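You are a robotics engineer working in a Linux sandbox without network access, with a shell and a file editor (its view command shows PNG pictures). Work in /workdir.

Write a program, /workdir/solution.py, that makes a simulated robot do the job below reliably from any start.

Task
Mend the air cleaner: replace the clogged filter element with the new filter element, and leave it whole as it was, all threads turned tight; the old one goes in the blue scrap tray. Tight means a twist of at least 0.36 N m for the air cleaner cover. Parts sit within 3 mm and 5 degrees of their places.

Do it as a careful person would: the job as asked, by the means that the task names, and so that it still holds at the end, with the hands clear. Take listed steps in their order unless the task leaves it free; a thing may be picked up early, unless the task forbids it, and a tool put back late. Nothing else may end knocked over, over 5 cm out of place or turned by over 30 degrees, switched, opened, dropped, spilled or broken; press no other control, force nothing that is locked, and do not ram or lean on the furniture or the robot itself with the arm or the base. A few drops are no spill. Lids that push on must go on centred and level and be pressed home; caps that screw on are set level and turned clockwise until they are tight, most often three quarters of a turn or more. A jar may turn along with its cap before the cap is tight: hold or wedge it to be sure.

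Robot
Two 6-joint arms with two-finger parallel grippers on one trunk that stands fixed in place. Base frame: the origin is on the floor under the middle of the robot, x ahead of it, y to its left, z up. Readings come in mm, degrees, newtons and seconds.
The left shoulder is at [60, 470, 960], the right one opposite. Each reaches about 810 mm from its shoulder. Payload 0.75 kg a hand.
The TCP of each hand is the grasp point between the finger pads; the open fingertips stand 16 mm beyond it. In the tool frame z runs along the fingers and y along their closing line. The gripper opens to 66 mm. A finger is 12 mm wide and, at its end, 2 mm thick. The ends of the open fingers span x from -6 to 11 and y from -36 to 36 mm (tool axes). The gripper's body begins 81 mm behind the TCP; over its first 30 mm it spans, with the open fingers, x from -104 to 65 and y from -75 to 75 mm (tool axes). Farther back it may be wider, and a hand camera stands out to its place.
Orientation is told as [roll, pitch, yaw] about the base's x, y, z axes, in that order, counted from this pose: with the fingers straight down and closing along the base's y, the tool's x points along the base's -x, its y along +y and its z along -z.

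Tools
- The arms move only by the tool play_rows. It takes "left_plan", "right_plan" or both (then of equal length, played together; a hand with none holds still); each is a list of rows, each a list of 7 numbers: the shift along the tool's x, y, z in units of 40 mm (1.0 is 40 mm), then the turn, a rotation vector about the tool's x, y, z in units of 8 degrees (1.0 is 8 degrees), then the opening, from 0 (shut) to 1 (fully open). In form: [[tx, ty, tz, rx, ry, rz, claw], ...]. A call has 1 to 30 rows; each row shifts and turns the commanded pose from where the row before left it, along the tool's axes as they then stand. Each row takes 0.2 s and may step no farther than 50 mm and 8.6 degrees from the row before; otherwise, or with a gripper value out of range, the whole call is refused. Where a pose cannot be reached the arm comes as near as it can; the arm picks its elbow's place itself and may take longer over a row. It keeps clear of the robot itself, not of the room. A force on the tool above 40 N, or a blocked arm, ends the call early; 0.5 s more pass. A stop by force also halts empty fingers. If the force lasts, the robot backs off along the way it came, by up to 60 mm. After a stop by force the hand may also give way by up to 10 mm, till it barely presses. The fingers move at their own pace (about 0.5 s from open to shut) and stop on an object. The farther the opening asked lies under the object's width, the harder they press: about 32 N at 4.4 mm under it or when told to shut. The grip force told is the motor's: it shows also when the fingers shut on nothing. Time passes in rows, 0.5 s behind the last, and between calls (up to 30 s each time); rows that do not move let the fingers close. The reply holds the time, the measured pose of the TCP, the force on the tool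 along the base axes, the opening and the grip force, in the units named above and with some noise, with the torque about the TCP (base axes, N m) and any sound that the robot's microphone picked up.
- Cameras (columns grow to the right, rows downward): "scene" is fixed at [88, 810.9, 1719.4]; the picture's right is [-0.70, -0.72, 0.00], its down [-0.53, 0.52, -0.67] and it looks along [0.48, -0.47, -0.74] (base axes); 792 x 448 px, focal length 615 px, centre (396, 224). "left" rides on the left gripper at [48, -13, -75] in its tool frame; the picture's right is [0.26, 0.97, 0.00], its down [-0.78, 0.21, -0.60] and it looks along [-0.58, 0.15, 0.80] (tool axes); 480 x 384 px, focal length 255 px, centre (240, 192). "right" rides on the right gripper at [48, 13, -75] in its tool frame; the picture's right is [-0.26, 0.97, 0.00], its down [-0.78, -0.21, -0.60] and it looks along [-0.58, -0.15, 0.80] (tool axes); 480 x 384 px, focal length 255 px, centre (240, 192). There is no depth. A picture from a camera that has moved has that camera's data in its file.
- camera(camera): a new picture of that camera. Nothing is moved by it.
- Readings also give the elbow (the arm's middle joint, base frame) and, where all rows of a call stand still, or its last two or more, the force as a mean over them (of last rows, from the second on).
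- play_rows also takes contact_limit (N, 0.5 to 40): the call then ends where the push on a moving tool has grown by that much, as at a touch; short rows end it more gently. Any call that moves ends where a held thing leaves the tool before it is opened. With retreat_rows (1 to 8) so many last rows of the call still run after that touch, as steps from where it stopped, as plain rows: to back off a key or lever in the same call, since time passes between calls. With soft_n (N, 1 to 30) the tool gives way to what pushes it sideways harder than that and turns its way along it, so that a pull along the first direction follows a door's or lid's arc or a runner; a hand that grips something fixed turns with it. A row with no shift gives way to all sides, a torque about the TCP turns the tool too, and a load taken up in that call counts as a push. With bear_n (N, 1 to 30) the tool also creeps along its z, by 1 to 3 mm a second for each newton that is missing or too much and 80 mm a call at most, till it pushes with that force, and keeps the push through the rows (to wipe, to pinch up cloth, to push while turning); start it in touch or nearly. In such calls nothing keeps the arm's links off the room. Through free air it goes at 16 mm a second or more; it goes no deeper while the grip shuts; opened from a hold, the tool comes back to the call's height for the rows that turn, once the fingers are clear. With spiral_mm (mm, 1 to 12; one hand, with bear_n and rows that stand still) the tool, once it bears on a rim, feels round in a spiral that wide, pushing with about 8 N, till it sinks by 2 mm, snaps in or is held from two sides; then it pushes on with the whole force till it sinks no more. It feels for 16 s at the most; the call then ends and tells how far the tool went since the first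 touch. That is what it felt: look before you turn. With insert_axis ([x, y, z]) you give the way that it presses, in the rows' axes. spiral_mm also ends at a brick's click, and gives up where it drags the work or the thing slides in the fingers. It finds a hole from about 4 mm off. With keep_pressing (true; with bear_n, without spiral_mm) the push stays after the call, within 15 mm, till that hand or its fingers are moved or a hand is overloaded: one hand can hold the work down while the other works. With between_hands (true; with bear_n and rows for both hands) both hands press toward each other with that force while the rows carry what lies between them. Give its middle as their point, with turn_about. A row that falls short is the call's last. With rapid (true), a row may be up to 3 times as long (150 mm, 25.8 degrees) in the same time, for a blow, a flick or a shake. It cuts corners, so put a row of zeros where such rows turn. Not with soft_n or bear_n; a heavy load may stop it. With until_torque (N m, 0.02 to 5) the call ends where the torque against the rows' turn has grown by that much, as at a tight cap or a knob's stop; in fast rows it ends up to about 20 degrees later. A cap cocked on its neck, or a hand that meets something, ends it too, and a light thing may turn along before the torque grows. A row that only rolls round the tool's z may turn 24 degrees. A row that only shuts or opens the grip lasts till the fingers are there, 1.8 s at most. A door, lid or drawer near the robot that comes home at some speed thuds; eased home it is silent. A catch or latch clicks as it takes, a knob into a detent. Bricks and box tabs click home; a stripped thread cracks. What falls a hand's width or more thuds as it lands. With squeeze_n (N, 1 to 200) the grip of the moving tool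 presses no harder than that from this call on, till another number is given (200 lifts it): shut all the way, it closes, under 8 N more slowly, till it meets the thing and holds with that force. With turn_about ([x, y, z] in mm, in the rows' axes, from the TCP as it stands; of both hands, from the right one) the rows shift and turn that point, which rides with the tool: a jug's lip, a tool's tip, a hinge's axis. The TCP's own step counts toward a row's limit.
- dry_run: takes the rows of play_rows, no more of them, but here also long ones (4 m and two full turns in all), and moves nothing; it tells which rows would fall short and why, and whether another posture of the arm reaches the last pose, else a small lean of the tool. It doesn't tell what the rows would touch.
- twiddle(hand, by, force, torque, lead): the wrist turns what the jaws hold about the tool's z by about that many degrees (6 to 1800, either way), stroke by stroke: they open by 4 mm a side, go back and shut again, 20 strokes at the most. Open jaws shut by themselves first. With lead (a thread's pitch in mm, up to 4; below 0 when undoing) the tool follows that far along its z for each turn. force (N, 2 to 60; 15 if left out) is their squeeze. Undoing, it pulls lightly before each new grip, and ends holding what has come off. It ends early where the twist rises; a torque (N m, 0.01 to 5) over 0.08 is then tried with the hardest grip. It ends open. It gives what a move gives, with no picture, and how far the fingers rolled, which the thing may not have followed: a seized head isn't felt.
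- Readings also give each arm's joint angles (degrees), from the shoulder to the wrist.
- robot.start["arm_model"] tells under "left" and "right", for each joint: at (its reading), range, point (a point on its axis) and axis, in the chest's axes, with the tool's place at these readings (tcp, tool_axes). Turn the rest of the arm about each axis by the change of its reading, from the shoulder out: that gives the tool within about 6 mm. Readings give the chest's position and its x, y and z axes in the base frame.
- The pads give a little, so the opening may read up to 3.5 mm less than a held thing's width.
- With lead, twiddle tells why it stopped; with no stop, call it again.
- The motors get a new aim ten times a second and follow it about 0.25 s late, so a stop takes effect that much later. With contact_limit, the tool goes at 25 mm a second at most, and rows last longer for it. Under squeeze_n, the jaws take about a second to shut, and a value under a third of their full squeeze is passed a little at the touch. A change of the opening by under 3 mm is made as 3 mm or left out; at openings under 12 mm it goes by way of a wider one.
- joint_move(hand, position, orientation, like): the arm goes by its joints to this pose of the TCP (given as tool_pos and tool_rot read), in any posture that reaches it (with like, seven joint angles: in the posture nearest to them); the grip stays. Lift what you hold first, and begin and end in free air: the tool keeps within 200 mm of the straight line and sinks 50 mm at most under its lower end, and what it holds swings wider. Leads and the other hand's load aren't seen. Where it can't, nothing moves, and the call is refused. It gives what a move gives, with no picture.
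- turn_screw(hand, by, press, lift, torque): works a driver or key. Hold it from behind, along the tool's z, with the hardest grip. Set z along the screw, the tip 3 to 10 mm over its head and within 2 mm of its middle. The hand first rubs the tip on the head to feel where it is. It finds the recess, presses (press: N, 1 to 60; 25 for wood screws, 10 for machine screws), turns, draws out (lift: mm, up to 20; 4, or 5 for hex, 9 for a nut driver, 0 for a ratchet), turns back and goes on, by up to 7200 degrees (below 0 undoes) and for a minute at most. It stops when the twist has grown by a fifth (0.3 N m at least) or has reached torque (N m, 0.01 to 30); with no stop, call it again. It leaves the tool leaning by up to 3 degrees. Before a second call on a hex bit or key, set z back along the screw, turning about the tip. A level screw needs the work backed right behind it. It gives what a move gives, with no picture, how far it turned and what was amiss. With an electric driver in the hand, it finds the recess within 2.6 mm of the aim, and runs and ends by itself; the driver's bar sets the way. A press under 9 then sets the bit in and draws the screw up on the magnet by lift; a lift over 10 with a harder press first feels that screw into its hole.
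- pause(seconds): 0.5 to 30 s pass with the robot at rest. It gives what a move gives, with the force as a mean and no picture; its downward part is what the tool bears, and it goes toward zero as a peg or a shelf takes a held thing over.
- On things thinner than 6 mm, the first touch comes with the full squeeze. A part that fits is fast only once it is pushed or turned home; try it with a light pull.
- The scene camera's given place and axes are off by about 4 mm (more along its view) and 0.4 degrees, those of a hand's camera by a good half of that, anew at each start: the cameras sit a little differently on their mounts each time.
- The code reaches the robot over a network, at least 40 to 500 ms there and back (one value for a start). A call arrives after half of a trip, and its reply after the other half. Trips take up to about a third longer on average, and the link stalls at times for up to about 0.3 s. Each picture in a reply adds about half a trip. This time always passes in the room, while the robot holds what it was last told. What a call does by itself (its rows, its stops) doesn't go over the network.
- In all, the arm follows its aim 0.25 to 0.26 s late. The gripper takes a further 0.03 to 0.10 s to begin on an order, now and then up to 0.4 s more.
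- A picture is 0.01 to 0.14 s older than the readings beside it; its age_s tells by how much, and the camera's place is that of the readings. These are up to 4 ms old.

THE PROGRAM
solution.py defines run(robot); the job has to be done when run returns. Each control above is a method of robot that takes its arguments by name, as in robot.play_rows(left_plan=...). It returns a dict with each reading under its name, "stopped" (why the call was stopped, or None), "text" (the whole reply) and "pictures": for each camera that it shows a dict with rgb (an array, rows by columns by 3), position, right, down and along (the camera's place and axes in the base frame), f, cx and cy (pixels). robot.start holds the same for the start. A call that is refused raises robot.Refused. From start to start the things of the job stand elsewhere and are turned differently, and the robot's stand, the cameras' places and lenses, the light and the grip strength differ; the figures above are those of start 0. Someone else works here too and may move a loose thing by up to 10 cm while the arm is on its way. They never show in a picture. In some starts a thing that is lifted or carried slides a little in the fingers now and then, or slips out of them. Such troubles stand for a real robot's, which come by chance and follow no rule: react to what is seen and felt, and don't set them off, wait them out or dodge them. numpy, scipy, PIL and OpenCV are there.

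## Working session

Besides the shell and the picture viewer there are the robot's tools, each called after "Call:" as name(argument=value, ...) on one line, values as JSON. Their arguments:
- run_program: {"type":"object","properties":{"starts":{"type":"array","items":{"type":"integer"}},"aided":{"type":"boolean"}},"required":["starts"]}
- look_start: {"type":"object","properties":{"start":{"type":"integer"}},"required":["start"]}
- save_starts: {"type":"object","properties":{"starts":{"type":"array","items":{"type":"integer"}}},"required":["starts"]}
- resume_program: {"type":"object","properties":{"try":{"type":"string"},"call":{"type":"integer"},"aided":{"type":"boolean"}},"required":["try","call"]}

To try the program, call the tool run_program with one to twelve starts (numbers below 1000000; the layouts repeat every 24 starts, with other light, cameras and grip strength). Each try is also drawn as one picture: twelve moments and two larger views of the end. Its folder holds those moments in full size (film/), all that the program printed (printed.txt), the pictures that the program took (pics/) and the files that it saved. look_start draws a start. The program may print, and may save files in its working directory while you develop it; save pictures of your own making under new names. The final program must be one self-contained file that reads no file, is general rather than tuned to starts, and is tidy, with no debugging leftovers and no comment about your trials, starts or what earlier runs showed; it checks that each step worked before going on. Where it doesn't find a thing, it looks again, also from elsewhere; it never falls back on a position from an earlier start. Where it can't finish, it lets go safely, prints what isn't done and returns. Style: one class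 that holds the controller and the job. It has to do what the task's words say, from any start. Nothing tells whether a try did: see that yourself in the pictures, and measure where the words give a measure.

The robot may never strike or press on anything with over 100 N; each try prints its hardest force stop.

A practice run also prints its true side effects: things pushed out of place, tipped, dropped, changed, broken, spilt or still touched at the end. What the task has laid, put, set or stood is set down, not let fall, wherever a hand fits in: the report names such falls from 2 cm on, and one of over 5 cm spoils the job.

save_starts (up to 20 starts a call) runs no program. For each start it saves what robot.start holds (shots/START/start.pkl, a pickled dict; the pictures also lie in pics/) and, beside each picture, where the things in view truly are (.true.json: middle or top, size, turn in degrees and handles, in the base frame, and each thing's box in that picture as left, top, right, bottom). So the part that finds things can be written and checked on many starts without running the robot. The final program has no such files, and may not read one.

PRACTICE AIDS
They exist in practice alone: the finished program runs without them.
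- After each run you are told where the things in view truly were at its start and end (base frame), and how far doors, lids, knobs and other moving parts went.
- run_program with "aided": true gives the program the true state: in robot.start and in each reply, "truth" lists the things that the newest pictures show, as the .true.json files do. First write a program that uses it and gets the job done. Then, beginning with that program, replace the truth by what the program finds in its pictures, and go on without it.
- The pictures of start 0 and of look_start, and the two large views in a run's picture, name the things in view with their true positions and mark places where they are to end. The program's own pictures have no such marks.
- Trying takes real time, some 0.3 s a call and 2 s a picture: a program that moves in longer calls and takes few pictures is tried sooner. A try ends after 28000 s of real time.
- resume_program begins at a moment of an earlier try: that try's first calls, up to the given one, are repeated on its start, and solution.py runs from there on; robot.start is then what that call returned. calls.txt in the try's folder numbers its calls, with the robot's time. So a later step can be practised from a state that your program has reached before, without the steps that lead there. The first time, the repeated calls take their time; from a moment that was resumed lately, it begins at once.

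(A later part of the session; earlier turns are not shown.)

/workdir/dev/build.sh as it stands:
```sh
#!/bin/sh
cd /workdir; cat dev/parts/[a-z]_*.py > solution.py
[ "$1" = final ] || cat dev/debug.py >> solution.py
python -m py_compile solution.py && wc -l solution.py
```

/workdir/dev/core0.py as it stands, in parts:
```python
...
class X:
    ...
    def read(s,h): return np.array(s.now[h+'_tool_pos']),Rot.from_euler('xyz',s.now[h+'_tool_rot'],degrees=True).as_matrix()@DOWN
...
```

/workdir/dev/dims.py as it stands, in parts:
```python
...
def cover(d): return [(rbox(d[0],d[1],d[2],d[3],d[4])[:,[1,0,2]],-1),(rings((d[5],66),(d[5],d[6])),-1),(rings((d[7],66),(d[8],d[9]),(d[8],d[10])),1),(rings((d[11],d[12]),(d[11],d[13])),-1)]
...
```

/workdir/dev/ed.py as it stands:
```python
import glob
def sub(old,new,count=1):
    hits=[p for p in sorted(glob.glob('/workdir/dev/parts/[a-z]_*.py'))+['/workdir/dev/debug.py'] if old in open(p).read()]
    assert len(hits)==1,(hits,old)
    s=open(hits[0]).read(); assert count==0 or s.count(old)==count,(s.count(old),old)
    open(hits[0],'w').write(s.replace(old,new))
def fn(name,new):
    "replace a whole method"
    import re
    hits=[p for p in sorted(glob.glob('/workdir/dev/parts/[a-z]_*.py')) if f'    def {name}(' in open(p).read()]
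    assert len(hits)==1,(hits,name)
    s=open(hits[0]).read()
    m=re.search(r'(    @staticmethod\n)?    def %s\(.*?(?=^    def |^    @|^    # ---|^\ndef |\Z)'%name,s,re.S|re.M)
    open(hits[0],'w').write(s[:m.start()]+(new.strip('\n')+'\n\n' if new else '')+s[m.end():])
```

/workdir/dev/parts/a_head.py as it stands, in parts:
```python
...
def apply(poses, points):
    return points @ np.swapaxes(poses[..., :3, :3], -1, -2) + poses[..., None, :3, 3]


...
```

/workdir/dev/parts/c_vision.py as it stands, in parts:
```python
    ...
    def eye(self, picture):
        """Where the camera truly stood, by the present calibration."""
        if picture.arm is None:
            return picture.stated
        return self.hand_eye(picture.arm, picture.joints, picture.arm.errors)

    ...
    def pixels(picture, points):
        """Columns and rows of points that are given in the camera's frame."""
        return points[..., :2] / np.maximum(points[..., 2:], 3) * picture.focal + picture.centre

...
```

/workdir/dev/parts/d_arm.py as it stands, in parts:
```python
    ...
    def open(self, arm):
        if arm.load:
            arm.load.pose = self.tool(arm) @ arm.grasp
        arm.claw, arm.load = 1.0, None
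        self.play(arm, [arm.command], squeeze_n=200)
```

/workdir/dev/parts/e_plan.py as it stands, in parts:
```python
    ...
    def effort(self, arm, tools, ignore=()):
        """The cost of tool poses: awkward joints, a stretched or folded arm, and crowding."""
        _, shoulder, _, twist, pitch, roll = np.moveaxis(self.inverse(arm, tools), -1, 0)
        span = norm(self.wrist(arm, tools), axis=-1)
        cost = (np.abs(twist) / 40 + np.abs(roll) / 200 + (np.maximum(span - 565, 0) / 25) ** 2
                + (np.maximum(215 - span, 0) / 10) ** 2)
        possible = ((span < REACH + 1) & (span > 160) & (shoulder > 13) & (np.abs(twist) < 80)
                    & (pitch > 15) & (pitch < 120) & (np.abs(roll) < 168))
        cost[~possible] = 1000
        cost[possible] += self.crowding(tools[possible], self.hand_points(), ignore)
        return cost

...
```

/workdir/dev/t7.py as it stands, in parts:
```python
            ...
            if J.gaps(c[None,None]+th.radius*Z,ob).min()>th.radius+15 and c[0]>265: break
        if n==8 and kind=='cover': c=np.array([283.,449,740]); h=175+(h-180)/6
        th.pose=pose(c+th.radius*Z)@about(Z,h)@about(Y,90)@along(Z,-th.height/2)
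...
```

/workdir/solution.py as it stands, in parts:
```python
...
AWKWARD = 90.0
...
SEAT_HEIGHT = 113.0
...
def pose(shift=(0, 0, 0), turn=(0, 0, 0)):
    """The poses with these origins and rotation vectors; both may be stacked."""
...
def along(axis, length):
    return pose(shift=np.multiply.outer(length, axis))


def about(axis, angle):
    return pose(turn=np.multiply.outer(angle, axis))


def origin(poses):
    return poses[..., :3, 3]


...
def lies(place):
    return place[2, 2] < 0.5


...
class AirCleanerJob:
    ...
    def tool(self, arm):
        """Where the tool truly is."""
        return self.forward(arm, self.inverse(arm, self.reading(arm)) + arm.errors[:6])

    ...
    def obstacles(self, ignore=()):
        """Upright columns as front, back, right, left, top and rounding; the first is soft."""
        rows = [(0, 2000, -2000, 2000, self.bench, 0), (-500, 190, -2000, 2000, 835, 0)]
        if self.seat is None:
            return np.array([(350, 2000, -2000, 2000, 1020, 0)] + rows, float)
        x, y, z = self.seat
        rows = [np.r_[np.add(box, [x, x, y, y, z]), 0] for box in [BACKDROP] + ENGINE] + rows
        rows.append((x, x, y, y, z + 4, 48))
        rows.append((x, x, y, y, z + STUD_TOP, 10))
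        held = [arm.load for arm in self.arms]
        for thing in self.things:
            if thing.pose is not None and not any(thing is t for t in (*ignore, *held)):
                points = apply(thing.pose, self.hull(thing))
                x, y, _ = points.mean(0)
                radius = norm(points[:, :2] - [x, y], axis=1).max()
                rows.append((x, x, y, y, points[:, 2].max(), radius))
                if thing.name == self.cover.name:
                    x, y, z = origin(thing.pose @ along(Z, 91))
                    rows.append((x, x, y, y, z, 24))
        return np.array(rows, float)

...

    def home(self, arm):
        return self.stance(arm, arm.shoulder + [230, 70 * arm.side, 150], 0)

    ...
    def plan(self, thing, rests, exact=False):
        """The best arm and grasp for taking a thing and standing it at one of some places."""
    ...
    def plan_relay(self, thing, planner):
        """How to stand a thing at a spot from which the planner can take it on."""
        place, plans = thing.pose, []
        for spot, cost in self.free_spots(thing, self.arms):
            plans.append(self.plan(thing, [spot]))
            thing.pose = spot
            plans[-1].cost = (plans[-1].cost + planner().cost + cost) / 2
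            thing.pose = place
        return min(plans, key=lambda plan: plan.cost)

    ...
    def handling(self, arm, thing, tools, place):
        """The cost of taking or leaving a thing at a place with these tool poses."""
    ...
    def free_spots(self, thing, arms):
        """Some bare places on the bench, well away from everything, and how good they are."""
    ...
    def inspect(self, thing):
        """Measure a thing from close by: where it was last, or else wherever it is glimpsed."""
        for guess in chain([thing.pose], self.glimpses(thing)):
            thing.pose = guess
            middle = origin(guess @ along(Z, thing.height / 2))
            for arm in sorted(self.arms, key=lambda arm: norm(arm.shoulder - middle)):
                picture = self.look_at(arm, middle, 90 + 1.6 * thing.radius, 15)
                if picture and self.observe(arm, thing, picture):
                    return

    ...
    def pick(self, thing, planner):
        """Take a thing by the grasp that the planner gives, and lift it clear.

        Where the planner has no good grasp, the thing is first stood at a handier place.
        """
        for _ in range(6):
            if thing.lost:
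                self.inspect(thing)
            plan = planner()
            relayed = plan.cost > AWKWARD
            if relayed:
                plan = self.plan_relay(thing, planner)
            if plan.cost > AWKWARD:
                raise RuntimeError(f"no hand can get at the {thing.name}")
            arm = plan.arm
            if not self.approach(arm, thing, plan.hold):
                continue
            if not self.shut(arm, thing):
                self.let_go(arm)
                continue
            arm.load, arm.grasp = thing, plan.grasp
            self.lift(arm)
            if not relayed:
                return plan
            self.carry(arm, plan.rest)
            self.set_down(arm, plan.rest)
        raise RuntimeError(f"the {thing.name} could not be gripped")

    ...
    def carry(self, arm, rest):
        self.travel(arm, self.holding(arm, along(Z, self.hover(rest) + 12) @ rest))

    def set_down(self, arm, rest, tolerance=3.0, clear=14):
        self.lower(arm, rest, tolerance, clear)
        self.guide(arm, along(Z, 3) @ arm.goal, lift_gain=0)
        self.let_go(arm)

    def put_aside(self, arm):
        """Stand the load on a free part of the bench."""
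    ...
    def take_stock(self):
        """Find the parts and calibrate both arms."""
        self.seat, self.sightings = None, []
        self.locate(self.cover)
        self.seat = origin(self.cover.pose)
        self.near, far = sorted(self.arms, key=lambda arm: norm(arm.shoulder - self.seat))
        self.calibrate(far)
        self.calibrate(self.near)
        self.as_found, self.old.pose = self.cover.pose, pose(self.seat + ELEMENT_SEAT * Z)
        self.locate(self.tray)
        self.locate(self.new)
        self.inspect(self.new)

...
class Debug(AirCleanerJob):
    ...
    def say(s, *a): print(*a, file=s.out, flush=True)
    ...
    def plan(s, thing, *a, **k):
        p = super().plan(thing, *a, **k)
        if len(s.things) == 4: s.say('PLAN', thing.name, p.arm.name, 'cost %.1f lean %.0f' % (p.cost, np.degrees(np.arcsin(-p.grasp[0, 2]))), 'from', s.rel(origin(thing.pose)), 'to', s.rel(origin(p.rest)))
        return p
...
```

```bash
cd /workdir/dev; cat > resume_dbg.py <<'EOF'


# ---- resume helper (practice only)
class Resume(Debug):
    def take_stock(s):
        s.seat = np.array([371.8, 37.6, 853.3]); s.bench = s.seat[2] - SEAT_HEIGHT
        s.arms[1].errors = np.array([0, -0.1, 0.5, 1.9, 0.8, -3.3, 0, -2.1, -2, 0.2, 0, 0])
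        s.arms[0].errors = np.array([-1.7, -0.2, 0, 2.8, -2.1, -2.4, -1.2, -0.8, 1.8, 0.3, 0, 0])
        for a in s.arms: a.goal = s.tool(a); a.adrift = True
        s.near = s.arms[0]; s.as_found = pose(s.seat, [0, 0, 90])
        s.new.pose = pose(s.seat - 2 * Z); s.old.pose = pose(s.seat + [20.9, 206.2, -110.6]); s.tray.pose = pose([389, 248, 740], [0, 0, -60])
        s.cover.pose = pose(s.seat + [5, 387, -113]); s.cover.lost = True
        s.steps[1:] = [s.put_cover_on, s.scrap_old_element, s.clear_hands]


def run(robot):
    class R:
        Refused = robot.Refused
        def __getattr__(s, k): return getattr(robot, k)
    r = R(); st = dict(robot.start)
    st['pictures'] = {c: robot.camera(camera=c)['pictures'][c] for c in ('scene', 'left', 'right')}
    r.start = st
    job = Resume(r); job.n = 3
    try:
        job.run()
    except Exception:
        job.say(traceback.format_exc()); print(traceback.format_exc()[-600:])
EOF
cat > topple_dbg.py <<'EOF'


# ---- lays things on their side, to practise standing them up (practice only)
class Topple(Debug):
    def lay(s, arm):
        thing = arm.load; rng = np.random.default_rng(int(s.seat.sum() * 10))
        for spot, cost in s.free_spots(thing, [arm]):
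            tilt = along(X, thing.radius) @ about(Y, 58) @ along(X, -thing.radius)
            spins = about(Z, np.arange(0, 360, 15))
            rests = (spot @ spins[:, None] @ along(X, -45) @ tilt @ spins).reshape(-1, 4, 4)
            ok = np.flatnonzero(s.handling(arm, thing, rests @ inv(arm.grasp), spot) < 25)
            if len(ok):
                rest = rests[rng.choice(ok)]
                s.carry(arm, rest); s.set_down(arm, rest); thing.lost = True; thing.pose = spot
                s.say('STEP LAID', thing.name, rest[:3, 2]); return
        s.put_aside(arm)
    def take_cover_off(s):
        if not hasattr(s, 'k1'): s.k1 = 1; s.put_aside = s.lay_once
        super().take_cover_off()
    def lay_once(s, arm):
        del s.put_aside; s.lay(arm)
    def scrap_old_element(s):
        if not hasattr(s, 'k2'):
            s.k2 = 1; s.inspect(s.cover)
        super().scrap_old_element()
    def fit_new_element(s):
        if not hasattr(s, 'k3'):
            s.k3 = 1; s.lay(s.pick(s.new, lambda: s.plan(s.new, [s.new.pose])).arm)
        super().fit_new_element()


def run(robot):
    job = Topple(robot)
    try:
        job.run()
    except Exception:
        job.say(traceback.format_exc()); print(traceback.format_exc()[-600:])
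EOF
./build.sh; cat resume_dbg.py >> ../solution.py
```

```text
1363 solution.py
```

Call:
resume_program(try="019_start56", call=281)

```text
start 56: the program ran to its end; ended at 420 s after 13 calls; force stops 0; side effects: none; picture: runs/020_start56/film.png
truly, at the start (base frame, mm): new filter element middle [358.0, -148.0, 771.0], turned -43.0 degrees; air cleaner cover middle [370.0, 40.0, 900.0], turned -90.0 degrees; intake scrap top [389.0, 248.0, 744.0], turned -60.0 degrees; blue scrap tray middle [389.0, 248.0, 755.0], turned -60.0 degrees
truly, at the end (base frame, mm): new filter element middle [369.0, 40.0, 883.0], turned -37.0 degrees; air cleaner cover middle [269.0, 450.0, 781.0], turned 85.0 degrees; clogged filter element middle [388.0, 247.0, 775.0], turned -136.0 degrees; intake scrap top [389.0, 248.0, 744.0], turned -60.0 degrees
Setback: no hand can get at the cover.
Setback: no hand can get at the cover.
Setback: no hand can get at the cover.
Setback: no hand can get at the cover.
Setback: no hand can get at the cover.
Setback: no hand can get at the cover.
Setback: no hand can get at the cover.
Setback: no hand can get at the cover.
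Setback: no hand can get at the cover.
Setback: no hand can get at the cover.
Not done: put cover on, scrap old element
```

```bash
cd /workdir/runs; head -30 020_start56/out.txt | cut -c1-190
```

```text
ANCHOR 4
  5 l travel/look_at/inspect/put_cover_on t391 [-57.  396.3  61.7] err [-1.4  0.6 -3.   0.1  1.1  0.5] trim [0. 0. 0.] j7 -0 F [5.0, -0.8, 0.8] Tz 0.03 w 65.6 0.1
SEE 6 cover none
SEE 6 cover none
SEE 6 cover none
  7 l travel/look_at/inspect/put_cover_on t394 [-81.7 502.6 250.2] err [ 0.1  0.2 -6.5 -0.4  1.3  0.1] trim [0. 0. 0.] j7 -0 F [0.3, -1.3, -4.7] Tz 0.04 w 65.6 0.1
ANCHOR 8
  10 r travel/look_at/inspect/put_cover_on t403 [-67.2 187.    6.9] err [-2.4 -2.7 -7.5 -1.   0.3 -0.1] trim [0. 0. 0.] j7 1 F [0.4, -1.0, 3.6] Tz -0.03 w 66.0 0.1
SEE 11 cover none
SEE 11 cover none
SEE 11 cover [-72.3 416.4 -76.7] top [-138.2  419.7  -76.7] tilt [-57.2   2.9] yaw 87 m 1.00 s 0.73 n 46 y 0.00 sd [ 1.7  1.4  2.7 11.5  2.7  5.5]
PLAN cover left cost 289.0 lean 83 from [-72.3 416.4 -76.7] to [ -86.5 -117.6  -96.3]
PLAN cover left cost 289.4 lean 83 from [-72.3 416.4 -76.7] to [ -87.1 -179.7  -96.3]
PLAN cover left cost 257.5 lean 90 from [-72.3 416.4 -76.7] to [-92.4  99.8 -96.3]
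PLAN cover left cost 299.3 lean 83 from [-72.3 416.4 -76.7] to [-86.8 -56.2 -96.3]
PLAN cover right cost 1001.0 lean 0 from [-72.3 416.4 -76.7] to [  46.  -377.6 -113. ]
STEP put_cover_on
PLAN cover left cost 289.0 lean 83 from [-72.3 416.4 -76.7] to [ -86.5 -117.6  -96.3]
PLAN cover left cost 289.4 lean 83 from [-72.3 416.4 -76.7] to [ -87.1 -179.7  -96.3]
PLAN cover left cost 257.5 lean 90 from [-72.3 416.4 -76.7] to [-92.4  99.8 -96.3]
PLAN cover left cost 299.3 lean 83 from [-72.3 416.4 -76.7] to [-86.8 -56.2 -96.3]
PLAN cover right cost 1001.0 lean 0 from [-72.3 416.4 -76.7] to [  46.  -377.6 -113. ]
STEP put_cover_on
PLAN cover left cost 289.0 lean 83 from [-72.3 416.4 -76.7] to [ -86.5 -117.6  -96.3]
PLAN cover left cost 289.4 lean 83 from [-72.3 416.4 -76.7] to [ -87.1 -179.7  -96.3]
PLAN cover left cost 257.5 lean 90 from [-72.3 416.4 -76.7] to [-92.4  99.8 -96.3]
PLAN cover left cost 299.3 lean 83 from [-72.3 416.4 -76.7] to [-86.8 -56.2 -96.3]
PLAN cover right cost 1001.0 lean 0 from [-72.3 416.4 -76.7] to [  46.  -377.6 -113. ]
STEP put_cover_on
PLAN cover left cost 289.0 lean 83 from [-72.3 416.4 -76.7] to [ -86.5 -117.6  -96.3]
```

```bash
cd /workdir/dev; cat > t9.py <<'EOF'
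exec(open('/workdir/dev/tv.py').read())
J=job(8); p=J.pictures[0]; im=np.clip(p.rgb-12,0,255).astype(np.uint8)[:,:,::-1].copy()
im=cv2.resize(im,None,fx=2,fy=2,interpolation=cv2.INTER_CUBIC)
V=inv(J.eye(p))
for x,z,c in ((190,835,(0,255,0)),(160,835,(0,255,255)),(130,835,(255,0,255)),(220,740,(255,255,0))):
    u=J.pixels(p,apply(V,np.array([[x,y,z] for y in range(-600,601,25)],float)))*2+0.5
    for q in u: cv2.circle(im,tuple(q.round().astype(int)),1,c,-1)
cv2.imwrite('a.jpg',im[:,700:])
EOF
python t9.py
```

```text
(no output)
```

View /workdir/dev/a.jpg

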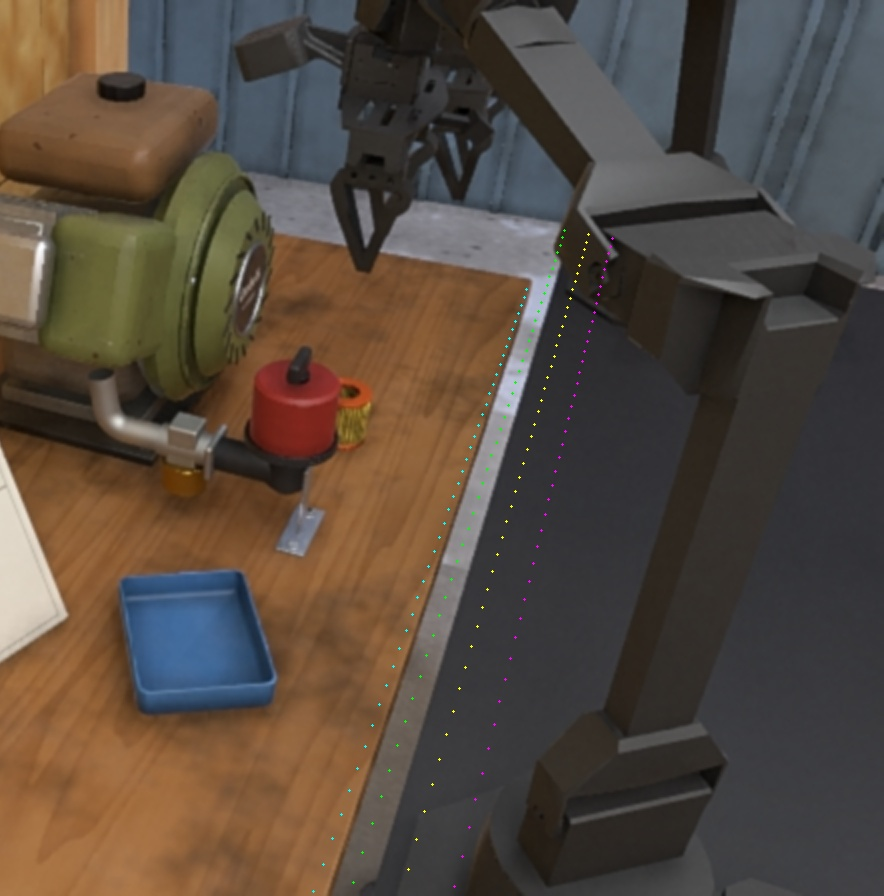

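```bash
cd /workdir/dev; cat > /tmp/e9.py <<'EOF'
from ed import *
sub("(np.maximum(215 - span, 0) / 10) ** 2","(np.maximum(215 - span, 0) / 15) ** 2")
sub("(span > 160)","(span > 135)")
sub("(-500, 190, -2000, 2000, 835, 0)","(-500, 182, -2000, 2000, 835, 0)")
sub('''        for spot, cost in self.free_spots(thing, self.arms):
''','''        spots = self.free_spots(thing, self.arms)
        if lies(place):
            spots += self.free_spots(thing, self.by_distance(origin(place))[:1])
        for spot, cost in spots:
''')
sub('''    def home(self, arm):''','''    def by_distance(self, point):
        return sorted(self.arms, key=lambda arm: norm(arm.shoulder - point))

    def home(self, arm):''')
sub("sorted(self.arms, key=lambda arm: norm(arm.shoulder - middle))","self.by_distance(middle)")
sub("sorted(self.arms, key=lambda arm: norm(arm.shoulder - self.seat))","self.by_distance(self.seat)")
sub('''            if plan.cost > AWKWARD:
                raise''','''            if plan.cost > AWKWARD:
                thing.lost = True
                raise''')
EOF
PYTHONPATH=. python /tmp/e9.py; sed -i 's/np.array(\[283.,449,740\])/np.array([266.,452,740])/' t7.py; python t7.py 8 9 cover; ./build.sh; cat resume_dbg.py >> ../solution.py
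```

```text
8 l [331. 460.] 148:rl c16 l90 t12 | 163:rl c18 l90 t12 | 169:rl c20 l90 t12 | 180:rl c24 l90 t12 | 187:rl c18 l90 t12 | 199:rl c16 l90 t12 15s
1370 solution.py
```

Call:
resume_program(try="019_start56", call=281)

```text
start 56: the program ran to its end; ended at 564 s after 120 calls; force stops 0; side effects: none; picture: runs/021_start56/film.png
truly, at the start (base frame, mm): new filter element middle [358.0, -148.0, 771.0], turned -43.0 degrees; air cleaner cover middle [370.0, 40.0, 900.0], turned -90.0 degrees; intake scrap top [389.0, 248.0, 744.0], turned -60.0 degrees; blue scrap tray middle [389.0, 248.0, 755.0], turned -60.0 degrees
truly, at the end (base frame, mm): new filter element middle [369.0, 40.0, 883.0], turned -37.0 degrees; air cleaner cover middle [269.0, 450.0, 781.0], turned 85.0 degrees; clogged filter element middle [388.0, 247.0, 775.0], turned -136.0 degrees
Setback: the left arm was stopped: left hand out of reach, approached as far as the arm can: row 2 (row 2: the arm would meet the robot's body; short by 3.0 mm and 0.0 degrees).
Setback: the left arm was stopped: left hand out of reach, approached as far as the arm can: row 2 (row 2: the arm would meet the robot's body; short by 4.0 mm and 0.0 degrees).
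Setback: the left arm was stopped: left hand out of reach, approached as far as the arm can: row 1 (row 1: the arm would meet the robot's body; short by 6.0 mm and 0.0 degrees).
Setback: the left arm was stopped: left hand out of reach, approached as far as the arm can: row 1 (row 1: the arm would meet the robot's body; short by 6.0 mm and 0.0 degrees).
Setback: the left arm was stopped: left hand out of reach, approached as far as the arm can: row 2 (row 2: the arm would meet the robot's body; short by 5.0 mm and 0.0 degrees).
Setback: the left arm was stopped: left hand out of reach, approached as far as the arm can: row 1 (row 1: the arm would meet the robot's body; short by 5.0 mm and 0.0 degrees).
Setback: the left arm was stopped: left hand out of reach, approached as far as the arm can: row 2 (row 2: the arm would meet the robot's body; short by 4.0 mm and 0.0 degrees).
Setback: the left arm was stopped: left hand out of reach, approached as far as the arm can: row 2 (row 2: the arm would meet the robot's body; short by 3.0 mm and 0.0 degrees).
Setback: the left arm was stopped: left hand out of reach, approached as far as the arm can: row 2 (row 2: the arm would meet the robot's body; short by 4.0 mm and 0.0 degrees).
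Setback: the left arm was stopped: left hand out of reach, approached as far as the arm can: row 2 (row 2: the arm would meet the robot's body; short by 3.0 mm and 0.0 degrees).
Not done: put cover on, scrap old element
```

```bash
cd /workdir; ls dev dev/parts; wc -l dev/parts/*.py; cat dev/build.sh; cat dev/topple_dbg.py; cat dev/debug.py
```

```text
dev:
a.jpg
b.jpg
base.py
build.sh
core0.py
debug.py
dims.py
ed.py
exp_tight.py
fitk.py
fr.py
good_017.py
good_019.py
kin.py
m0.jpg
m1.jpg
m2.jpg
m3.jpg
mont.py
ov.py
parts
resume_dbg.py
rs.py
sfm.py
sum.sh
t.py
t2.py
t3.py
t4.py
t5.py
t6.py
t7.py
t8.py
t9.py
td.py
td2.py
tg.py
tm.py
topple_dbg.py
tp.py
tq.py
tv.py
vis0.py
z.py

dev/parts:
a_head.py
b_shapes.py
c_vision.py
d_arm.py
e_plan.py
f_find.py
g_handle.py
h_job.py
  145 dev/parts/a_head.py
   66 dev/parts/b_shapes.py
  193 dev/parts/c_vision.py
  153 dev/parts/d_arm.py
  232 dev/parts/e_plan.py
  194 dev/parts/f_find.py
  201 dev/parts/g_handle.py
  125 dev/parts/h_job.py
 1309 total
#!/bin/sh
cd /workdir; cat dev/parts/[a-z]_*.py > solution.py
[ "$1" = final ] || cat dev/debug.py >> solution.py
python -m py_compile solution.py && wc -l solution.py


# ---- lays things on their side, to practise standing them up (practice only)
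class Topple(Debug):
    def lay(s, arm):
        thing = arm.load; rng = np.random.default_rng(int(s.seat.sum() * 10))
        for spot, cost in s.free_spots(thing, [arm]):
            tilt = along(X, thing.radius) @ about(Y, 58) @ along(X, -thing.radius)
            spins = about(Z, np.arange(0, 360, 15))
            rests = (spot @ spins[:, None] @ along(X, -45) @ tilt @ spins).reshape(-1, 4, 4)
            ok = np.flatnonzero(s.handling(arm, thing, rests @ inv(arm.grasp), spot) < 25)
            if len(ok):
                rest = rests[rng.choice(ok)]
                s.carry(arm, rest); s.set_down(arm, rest); thing.lost = True; thing.pose = spot
                s.say('STEP LAID', thing.name, rest[:3, 2]); return
        s.put_aside(arm)
    def take_cover_off(s):
        if not hasattr(s, 'k1'): s.k1 = 1; s.put_aside = s.lay_once
        super().take_cover_off()
    def lay_once(s, arm):
        del s.put_aside; s.lay(arm)
    def scrap_old_element(s):
        if not hasattr(s, 'k2'):
            s.k2 = 1; s.inspect(s.cover)
        super().scrap_old_element()
    def fit_new_element(s):
        if not hasattr(s, 'k3'):
            s.k3 = 1; s.lay(s.pick(s.new, lambda: s.plan(s.new, [s.new.pose])).arm)
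        super().fit_new_element()


def run(robot):
    job = Topple(robot)
    try:
        job.run()
    except Exception:
        job.say(traceback.format_exc()); print(traceback.format_exc()[-600:])


# ---- development logging (not in the final program)
import pickle, traceback, time
np.set_printoptions(precision=1, suppress=True, linewidth=220)
class Debug(AirCleanerJob):
    def __init__(s, robot):
        s.out = open('out.txt', 'w'); s.n = 0; s.ctx = []; s.k = 0
        super().__init__(robot)
    def say(s, *a): print(*a, file=s.out, flush=True)
    def rel(s, p): return p - (s.seat if s.seat is not None else 0)
    def play(s, arm, commands, **o):
        import inspect
        why = '/'.join(f.function for f in inspect.stack(0)[1:7] if f.function not in ('drive', 'guide', 'inner', 'run', 'route', '<module>', 'attempt'))[:36]
        r = super().play(arm, commands, **o); s.n += (len(commands) + 29) // 30
        R = s.readings; t = s.tool(arm); h = arm.name
        txt = [l for l in R['text'].split('\n') if not l.startswith(('left_', 'right_', 'clock', 'chest', 'stops so far')) and 'joints allow' not in l]
        lag = offset(arm.command, s.reading(arm))
        if norm(lag[:2]) > 18 or abs(lag[2]) > 28 or norm(lag[3:]) > 9 or (r and 'short by' in r and len(commands) > 1):
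            s.say('LAG', lag, 'rows', len(commands), 'joints', R[h + '_joint angles'], repr(R['text'][-300:]))
            if not hasattr(s, 'lagged'):
                s.lagged = 1
                for j in s.inverse(arm, np.array(commands)): s.say('    ', j)
        s.say(' ', s.n, h[0], why, 't%.0f' % R['clock'], s.rel(origin(t)), 'err', -offset(arm.goal, t), 'trim', arm.trim[:3], 'j7 %.0f' % s.inverse(arm, t)[5], 'F', R[h + '_wrist_force'], 'Tz', R[h + '_wrist_torque'][2], 'w', s.width(arm), R[h + '_finger_force'], *txt)
        return r
    def photograph(s, arm=None):
        p = super().photograph(arm); s.n += 1; p.n = s.n; return p
    def spot(s, picture, thing, *a, **k):
        f = super().spot(picture, thing, *a, **k)
        n = getattr(picture, 'n', 0)
        if f: s.say('SEE', n, thing.name, s.rel(origin(f.pose)), 'top', s.rel(origin(f.pose @ along(Z, thing.height))), 'tilt', np.degrees(f.pose[:2, 2]), 'yaw %.0f' % np.degrees(np.arctan2(f.pose[1, 0], f.pose[0, 0])), 'm %.2f s %.2f n %d y %.2f' % (f.match, f.shown, f.count, 0), 'sd', np.sqrt(np.diag(f.spread)))
        else: s.say('SEE', n, thing.name, 'none')
        s.k += 1
        rec = dict(picture=Record(**{k: v for k, v in vars(picture).items() if k not in ('arm', 'rgb')}), hand=picture.arm and picture.arm.name, eye=s.eye(picture), thing=thing.name, args=a, kw=k, seen=f and f.seen, blind=s.blind_spots(picture, thing), n=n)
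        if len(a[0]) < 5000: pickle.dump(rec, open('spot%03d.pkl' % s.k, 'wb'))
        return f
    def note_sighting(s, fit):
        super().note_sighting(fit)
        s.say('CAL', s.seat, fit.picture.arm.name, fit.picture.arm.errors, 'rms %.2f max %.1f' % (np.sqrt(np.mean(s.misfit[24:] ** 2)), np.abs(s.misfit[24:]).max()))
    def plan(s, thing, *a, **k):
        p = super().plan(thing, *a, **k)
        if len(s.things) == 4: s.say('PLAN', thing.name, p.arm.name, 'cost %.1f lean %.0f' % (p.cost, np.degrees(np.arcsin(-p.grasp[0, 2]))), 'from', s.rel(origin(thing.pose)), 'to', s.rel(origin(p.rest)))
        return p
    def check_hold(s, arm):
        g = arm.grasp; f = super().check_hold(arm); s.say('HOLD', bool(f), origin(inv(arm.grasp)), 'change', offset(arm.grasp, g)); return f
    def anchor(s, arm):
        super().anchor(arm); s.n += 1; s.say('ANCHOR', s.n)
    def tray_moved(s, arm):
        r = super().tray_moved(arm); s.say('TRAY moved', r, s.n); return r
    def recover(s):
        s.say('STEP', s.steps[0].__name__); return super().recover()
    def lower(s, arm, rest, *a, **k):
        super().lower(arm, rest, *a, **k); s.say('TOUCH %.1f' % (origin(s.tool(arm) @ arm.grasp)[2] - rest[2, 3]))


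def run(robot):
    job = Debug(robot)
    try:
        job.run()
    except Exception:
        job.say(traceback.format_exc()); print(traceback.format_exc()[-600:])
```

```bash
cd /workdir; cat dev/parts/a_head.py dev/parts/b_shapes.py dev/parts/c_vision.py
```

```text
"""Replace the filter element of an engine's air cleaner with a two-armed robot.

Both arms first calibrate their readings by looking at the cover from several sides. The
nearer arm unscrews the cover and stands it aside, the clogged element goes to the scrap
tray, the new one onto the seat, and the cover is screwed back on to a measured twist.

Lengths are in mm and angles in degrees. A pose is a 4 x 4 matrix in the base frame unless
said otherwise; a thing's pose has its origin in the middle of its underside.
"""
from contextlib import suppress
from itertools import chain
from types import SimpleNamespace as Record

import cv2
import numpy as np
from numpy.linalg import inv, norm
from scipy.optimize import least_squares
from scipy.spatial.transform import Rotation

X, Y, Z = np.eye(3)
DOWN = np.diag([-1.0, 1.0, -1.0, 1.0])

# The robot.
SHOULDER = np.array([60.0, 470.0, 960.0])
UPPER_ARM, FOREARM, HAND = 305.94, 300.0, 200.0
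REACH = 595.0
JOINT_LIMITS = np.array([[-173, 9.5, -5, -173, -103, -173], [173, 180, 164, 173, 124, 173]])
OPENING = 66.0
FINGER = np.array([[9, 0, 16], [0, 0, 16], [-26, 4, -74], [17, 35, -35], [30, 24, -57],
                   [4, 29, -73], [17, 7, -79]], float)
# Likely errors of the six joint readings, the camera's place and the camera's axes.
DOUBT = np.array([1.2, 0.8, 0.8, 2.0, 3.0, 2.0, 1.5, 1.5, 1.5, 0.25, 0.25, 0.25])
# The planner's cost beyond which a move is not tried.
AWKWARD = 90.0
TRIM_LIMIT = np.array([15.0, 15.0, 24.0, 4.0, 4.0, 4.0])

# The machine, measured from the underside of the cover when it is screwed down.
BENCH_HEIGHT = 740.0
SEAT_HEIGHT = 113.0
ELEMENT_SEAT = -2.0
STUD_TOP = 71.0
WING_GRIP = 91.5
FALLEN_GRIP = 88.0
# Boxes as (front, back, right, left, top): intake pipe, fan, shroud and cylinder.
ENGINE = [(0, 200, -28, 28, 15), (108, 500, -285, -80, 150), (130, 500, -335, -30, 190),
          (158, 500, -40, 60, 190)]
BACKDROP = (190, 600, -320, 700, 330)
# The twist to be read, in N m: the 0.36 that counts as tight, and ample for the wrist's friction.
TWIST = 0.65

# Weights of log red, green and blue that tell a colour from the wood, whatever the light.
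RED = np.float32([1.0, -1.5, 0.5])
BLUE = np.float32([-0.5, 0.0, 0.5])


def pose(shift=(0, 0, 0), turn=(0, 0, 0)):
    """The poses with these origins and rotation vectors; both may be stacked."""
    shift, turn = np.broadcast_arrays(np.asarray(shift, float), np.asarray(turn, float))
    out = np.zeros(shift.shape[:-1] + (4, 4))
    axes = Rotation.from_rotvec(np.radians(turn).reshape(-1, 3)).as_matrix()
    out[..., :3, :3] = axes.reshape(shift.shape[:-1] + (3, 3))
    out[..., :3, 3] = shift
    out[..., 3, 3] = 1
    return out


def along(axis, length):
    return pose(shift=np.multiply.outer(length, axis))


def about(axis, angle):
    return pose(turn=np.multiply.outer(angle, axis))


def origin(poses):
    return poses[..., :3, 3]


def turn_of(poses):
    axes = poses[..., :3, :3]
    turns = Rotation.from_matrix(axes.reshape(-1, 3, 3)).as_rotvec(degrees=True)
    return turns.reshape(axes.shape[:-1])


def apply(poses, points):
    return points @ np.swapaxes(poses[..., :3, :3], -1, -2) + poses[..., None, :3, 3]


def nudged(start, change):
    """A pose shifted by change[:3] and turned about its own origin by change[3:]."""
    out = pose(turn=change[3:]) @ start
    out[..., :3, 3] = origin(start) + change[:3]
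    return out


def offset(goal, start):
    """The change that nudges start to goal."""
    return np.r_[origin(goal) - origin(start), turn_of(goal @ inv(start))]


def lies(place):
    return place[2, 2] < 0.5


def unit(vectors):
    return vectors / norm(vectors, axis=-1, keepdims=True)


def grid(*axes):
    return np.stack(np.meshgrid(*axes, indexing="ij"), -1).reshape(-1, len(axes)).astype(float)


class AirCleanerJob:
    """Drives the arms, finds the parts and does the job."""

    def __init__(self, robot):
        self.robot = robot
        self.readings = robot.start
        self.arms = [self.make_arm("left", 1), self.make_arm("right", -1)]
        self.cover = Record(name="cover", edges=self.cover_edges(False), colour=RED, radius=41,
                            height=66, symmetry=180, yaws=np.arange(0, 180, 20), squeeze=200,
                            grip=WING_GRIP, width=11.3, fallen_edges=self.cover_edges(True))
        self.old, self.new = (
            Record(name=name, edges=self.element_edges(), colour=RED, radius=29, height=62,
                   symmetry=6, yaws=[0], grip=46.0, width=56.5, squeeze=15)
            for name in ("clogged element", "new element"))
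        self.tray = Record(name="scrap tray", edges=self.tray_edges(), colour=BLUE, radius=92,
                           height=30, symmetry=180, yaws=np.arange(0, 180, 10))
        self.things = [self.cover, self.old, self.new, self.tray]
        for thing in self.things:
            thing.pose, thing.lost = None, False
        self.seat = self.as_found = self.near = None
        self.bench = BENCH_HEIGHT
        shots = robot.start["pictures"]
        self.pictures = [self.develop(None, shots["scene"])]
        self.pictures += [self.develop(arm, shots[arm.name]) for arm in self.arms]
        self.sightings, self.steps = [], []

    def make_arm(self, name, side):
        arm = Record(name=name, side=side, shoulder=SHOULDER * [1, side, 1], errors=np.zeros(12),
                     trim=np.zeros(6), claw=1.0, load=None, grasp=None, adrift=False)
        arm.command = arm.goal = self.reading(arm)
        arm.mount = inv(arm.command) @ self.stated_eye(self.robot.start["pictures"][name])
        return arm

    # ------------------------------------------------------------------ shapes of the things
    # A shape is a table of points on edges: place, the normals of the two faces that meet
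    # there, a rounding radius, and 1 if the thing's colour lies inside the edge or else -1.
    # A point is on the outline where the first face is seen and the second is not.

    @staticmethod
    def edge(places, seen, hidden, rounding=0, inside=1, both=True):
        places, seen, hidden = np.broadcast_arrays(places, seen, hidden)
        rest = np.tile([rounding, inside], (len(places), 1))
        rows = np.c_[places, seen, hidden, rest]
        return np.r_[rows, np.c_[places, hidden, seen, rest]] if both else rows

    @staticmethod
    def spokes(count, start=0.0):
        angles = np.radians(start + np.arange(count) * 360 / count)
        return np.c_[np.cos(angles), np.sin(angles), np.zeros(count)]

    def rim(self, radius, height, seen, hidden, count=61, **options):
        """A round edge between faces whose normals rise by the angles seen and hidden."""
        spokes = self.spokes(count)
        normals = [spokes * np.cos(a) + Z * np.sin(a) for a in np.radians([seen, hidden])]
        return self.edge(radius * spokes + height * Z, *normals, **options)

    def box(self, low, high, spacing, **options):
        """The twelve edges of a box."""
        rows, ends, axes = [], np.array([low, high], float), np.eye(3)
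        for i, j, k in ((0, 1, 2), (1, 2, 0), (2, 0, 1)):
            run = np.arange(low[i] + spacing / 2, high[i], spacing)[:, None] * axes[i]
            for a, b in grid([0, 1], [0, 1]).astype(int):
                places = run + ends[a, j] * axes[j] + ends[b, k] * axes[k]
                rows.append(self.edge(places, (2 * a - 1) * axes[j], (2 * b - 1) * axes[k],
                                      **options))
        return np.concatenate(rows)

    def cover_edges(self, fallen):
        """On its side the cover shows its mouth, and its wing may stand any way."""
        wall = [self.edge(41 * self.spokes(36) + height * Z, self.spokes(36, -5),
                          self.spokes(36, 5)) for height in range(14, 60, 6)]
        wing = self.box((-18.8, -1.9, 75), (18.8, 1.9, 87), 2.5, rounding=4, inside=-1)
        on_hub = (np.abs(wing[:, 0]) < 11) & (wing[:, 2] < 76)
        ends = self.rim(41, 3, 0, -90) if fallen else wing[~on_hub]
        return np.concatenate([self.rim(36, 66, 90, 51), self.rim(41, 62, 51, -12), *wall, ends])

    def element_edges(self):
        top = np.concatenate([self.rim(29, 62, 90, 0), self.rim(29, 57.5, 0, -90, both=False),
                              self.rim(16, 62, 90, 180, count=31, both=False),
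                              self.rim(16, 57.5, 180, 270, count=31, both=False)])
        bottom = top * np.r_[np.tile([1, 1, -1], 3), 1, 1]
        bottom[:, 2] += 62
        return np.r_[top, bottom]

    def tray_edges(self):
        rows = self.box((-74, -59, 0), (74, 59, 30), 12)
        return rows[(np.abs(rows[:, 0]) < 64) | (np.abs(rows[:, 1]) < 49)]

    def is_fallen_cover(self, thing, place):
        return thing is self.cover and lies(place)

    def shape(self, thing, place):
        return thing.fallen_edges if self.is_fallen_cover(thing, place) else thing.edges

    def hull(self, thing):
        """Points round the top and the bottom of a thing, in its own frame."""
        ring = thing.radius * self.spokes(16)
        return np.r_[ring, ring + thing.height * Z]

    # -------------------------------------------------------------------------------- seeing

    @staticmethod
    def stated_eye(shot):
        eye = pose(shot["position"])
        axes = np.transpose([shot["right"], shot["down"], shot["along"]])
        eye[:3, :3] = Rotation.from_matrix(axes).as_matrix()
        return eye

    def eye(self, picture):
        """Where the camera truly stood, by the present calibration."""
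        if picture.arm is None:
            return picture.stated
        return self.hand_eye(picture.arm, picture.joints, picture.arm.errors)

    def hand_eye(self, arm, joints, errors):
        return self.forward(arm, joints + errors[:6]) @ arm.mount @ pose(errors[6:9], errors[9:])

    @staticmethod
    def pixels(picture, points):
        """Columns and rows of points that are given in the camera's frame."""
        return points[..., :2] / np.maximum(points[..., 2:], 3) * picture.focal + picture.centre

    def photograph(self, arm=None):
        """A new picture from a hand's camera or, with no arm, from the fixed one."""
        camera = arm.name if arm else "scene"
        return self.develop(arm, self.robot.camera(camera=camera)["pictures"][camera])

    def develop(self, arm, shot):
        rgb = cv2.GaussianBlur(np.asarray(shot["rgb"], np.float32), (0, 0), 0.7) + 12
        picture = Record(arm=arm, rgb=rgb, focal=shot["f"], stated=self.stated_eye(shot),
                         centre=np.array([shot["cx"], shot["cy"]]) - 0.5,
                         blind=np.zeros(rgb.shape[:2], np.uint8))
        picture.blind[[0, -1]] = picture.blind[:, [0, -1]] = 1
        if arm:
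            picture.joints = self.inverse(arm, self.reading(arm))
            view = inv(arm.mount @ pose(arm.errors[6:9], arm.errors[9:]))
            for side in (-1, 1):
                finger = (FINGER + Y * self.width(arm) / 2) * [1, side, 1]
                self.blot(picture, picture.blind, apply(view, finger), 9)
        return picture

    def blot(self, picture, mask, points, margin):
        corners = cv2.convexHull(self.pixels(picture, points).round().astype(np.int32))
        cv2.fillConvexPoly(mask, corners, 1)
        cv2.polylines(mask, [corners], True, 1, 2 * margin + 1)

    def blind_spots(self, picture, thing):
        """The pixels in which the fingers or the other things may hide this thing."""
        mask, view = picture.blind.copy(), inv(self.eye(picture))
        arm = picture.arm
        if arm and arm.load and arm.load is not thing:
            held = view @ self.forward(arm, picture.joints + arm.errors[:6]) @ arm.grasp
            self.blot(picture, mask, apply(held, self.hull(arm.load)), 9)
        return mask

    @staticmethod
    def sample(image, pixels):
        height, width = image.shape[:2]
        pixels = np.clip(pixels + 0.5, 0, [width - 1, height - 1]).astype(np.int32)
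        return image[pixels[..., 1], pixels[..., 0]]

    @staticmethod
    def woody(rgb):
        logs = np.log(rgb)
        return ((logs @ BLUE < -0.17) & (logs @ RED > -0.06) & (logs @ RED < 0.2)
                & (rgb[..., 1] > 55))

    def tint(self, picture, colour):
        """How strongly each pixel shows a colour, with wood and greys near zero."""
        tint = np.log(picture.rgb) @ colour
        wood = tint[self.woody(picture.rgb)]
        floor = max(0.0, np.median(wood) - 0.02) if len(wood) else 0.0
        return np.maximum(tint - floor, 0)

    @staticmethod
    def on_outline(edges, axes, centres):
        """Which edge points lie on the outline, for each of some centres in a camera's frame."""
        places, seen, hidden = (edges[:, i:i + 3] @ axes.T for i in (0, 3, 6))
        return ((centres @ seen.T + np.sum(places * seen, 1) < 0)
                & (centres @ hidden.T + np.sum(places * hidden, 1) > 0))

    def search(self, picture, thing, places, turns, depth, count):
        """The few best poses of a thing, by the contrast across its outline at some depth."""
        view = inv(self.eye(picture))
        tint = self.tint(picture, thing.colour)
        tint[self.blind_spots(picture, thing) > 0] = np.nan
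        centres = apply(view, places).astype(np.float32)
        edges = self.shape(thing, turns[0])[::2]
        outward = unit(edges[:, 3:6] + edges[:, 6:9])
        surface = edges[:, :3] + edges[:, 9:10] * outward
        across = depth * edges[:, 10:] * outward
        scores = np.zeros((len(turns), len(places)))
        for score, turn in zip(scores, turns):
            axes = (view @ turn)[:3, :3]
            which, point = np.nonzero(self.on_outline(edges, axes, centres))
            inner, outer = (
                self.sample(tint, self.pixels(picture, centres[which] + (side @ axes.T)[point]))
                for side in (surface - across, surface + across))
            contrast = np.clip((inner - outer) / 0.15, -1, 1)
            weight = np.where(np.isnan(contrast), 0.3, 1)
            score[:] = (np.bincount(which, np.nan_to_num(contrast), len(places))
                        / (np.bincount(which, weight, len(places)) + 5))
        found = []
        while len(found) < count and scores.max() > 0.25:
            turn, place = np.unravel_index(scores.argmax(), scores.shape)
            found.append(pose(places[place]) @ turns[turn])
            scores[:, norm(places - places[place], axis=1) < 20] = 0
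        return found

    @staticmethod
    def find_edges(picture, colour, pixels, normals, reach):
        """How far along its normal each pixel lies from the end of a colour, and how clearly."""
        steps = np.arange(-reach - 3, reach + 3.01, 0.5)
        lines = (pixels[:, None] + steps[:, None] * normals[:, None]).astype(np.float32)
        rgb = cv2.remap(picture.rgb, lines[..., 0], lines[..., 1], cv2.INTER_LINEAR,
                        borderMode=cv2.BORDER_REPLICATE)
        tint = np.log(rgb) @ colour
        drop = (tint[:, 2:-10] + tint[:, 4:-8] - tint[:, 8:-4] - tint[:, 10:-2]) / 2
        drop *= tint[:, 2:-10] > 0.1
        best = np.argmax(np.minimum(drop, 0.3 + drop / 10)
                         * np.exp(-0.5 * (steps[6:-6] / reach) ** 2), 1)
        rows = np.arange(len(pixels))
        mix = np.sum(rgb * (colour / rgb[rows, best + 11])[:, None], 2)
        window = best[:, None] + np.arange(1, 10)
        slope = (mix[:, :-2] - mix[:, 2:])[rows[:, None], window]
        slope = np.maximum(slope - 0.5 * slope.max(1, keepdims=True), 0) + 1e-9
        return np.sum(slope * steps[window + 1], 1) / slope.sum(1), drop[rows, best]

    @staticmethod
    def apart_from_wing(edges, pixels):
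        """Drops the cover's rim behind the wing, and the wing's edges with no red behind them."""
        wing, keep = edges[:, 10] < 0, np.ones(len(edges), bool)
        if wing.any() and not wing.all():
            for own, sign in ((wing, 1), (~wing, -1)):
                other = cv2.convexHull(pixels[~own].astype(np.float32))
                keep[own] = [sign * cv2.pointPolygonTest(other, tuple(pixel), True) > 2
                             for pixel in pixels[own]]
        return keep

    def fit(self, picture, thing, guess, lean_doubt):
        """Fit a thing's outline to the picture. The result is in the camera's frame."""
        start = seen = inv(self.eye(picture)) @ guess
        blind = self.blind_spots(picture, thing)
        distance = norm(apply(start, np.array([[0, 0, thing.height]])))
        widest = np.clip(6 * picture.focal / distance, 3, 22)
        axis = np.outer(start[:3, 2], start[:3, 2])
        prior = np.diag([30.0 ** -2] * 3 + [0.0] * 3 + [0.3 ** -2])
        prior[3:6, 3:6] = (np.eye(3) - axis) / lean_doubt ** 2 + axis / 15 ** 2
        shape, swell = self.shape(thing, guess), 0.0
        for reach in np.geomspace(widest, 2, 7):
            edges = shape[self.on_outline(shape, seen[:3, :3], origin(seen)[None])[0]]
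            points = apply(seen, edges[:, :3])
            first, second = edges[:, 3:6] @ seen[:3, :3].T, edges[:, 6:9] @ seen[:3, :3].T
            across = np.cross(unit(points), unit(np.cross(first, second)))
            outward = unit(across) * np.sign(np.sum(across * (first + second), 1))[:, None]
            points += edges[:, 9:10] * outward
            outward *= edges[:, 10:]
            pixels, normals = self.pixels(picture, points), unit(outward[:, :2])
            end_on = norm(across, axis=1) < 0.26
            free = (self.sample(blind, pixels) == 0) & ~end_on & self.apart_from_wing(edges, pixels)
            if free.sum() < 15:
                return None
            points, outward = points[free], outward[free]
            miss, clarity = self.find_edges(picture, thing.colour, pixels[free], normals[free],
                                            reach)
            scale = picture.focal / points[:, 2] / norm(outward[:, :2], axis=1)
            levers = np.radians(np.cross(points - origin(seen), outward))
            slopes = np.c_[np.c_[outward, levers] * scale[:, None], np.ones(len(points))]
            moved, step = np.r_[offset(seen, start), swell], np.zeros(7)
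            for _ in range(4):
                rest = miss - swell - slopes @ step
                weight = (clarity > 0.06) / (1 + (rest / max(0.6, reach / 3)) ** 2)
                certainty = slopes.T @ (weight[:, None] * slopes) + prior
                step = np.linalg.solve(certainty,
                                       slopes.T @ (weight * (miss - swell)) - prior @ moved)
            seen, swell = nudged(seen, step[:6]), swell + step[6]
        good = (clarity > 0.06) & (np.abs(rest) < 1.2)
        return Record(picture=picture, seen=seen, pose=self.eye(picture) @ seen,
                      spread=inv(certainty)[:6, :6], match=good.mean(),
                      shown=good.sum() / np.sum(~end_on), count=good.sum())

    def spot(self, picture, thing, places, turns, depth=4.0, lean_doubt=2.0):
        """The best sighting of a thing at one of these places, or None."""
        fits = [self.fit(picture, thing, guess, lean_doubt)
                for guess in self.search(picture, thing, places, turns, depth, 3)]
        return self.best(fit for fit in fits if fit and fit.match > 0.62 and fit.shown > 0.3
                         and self.is_like(fit, thing))

    @staticmethod
    def best(fits):
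        return max(filter(None, fits), key=lambda fit: fit.match + fit.shown, default=None)
```

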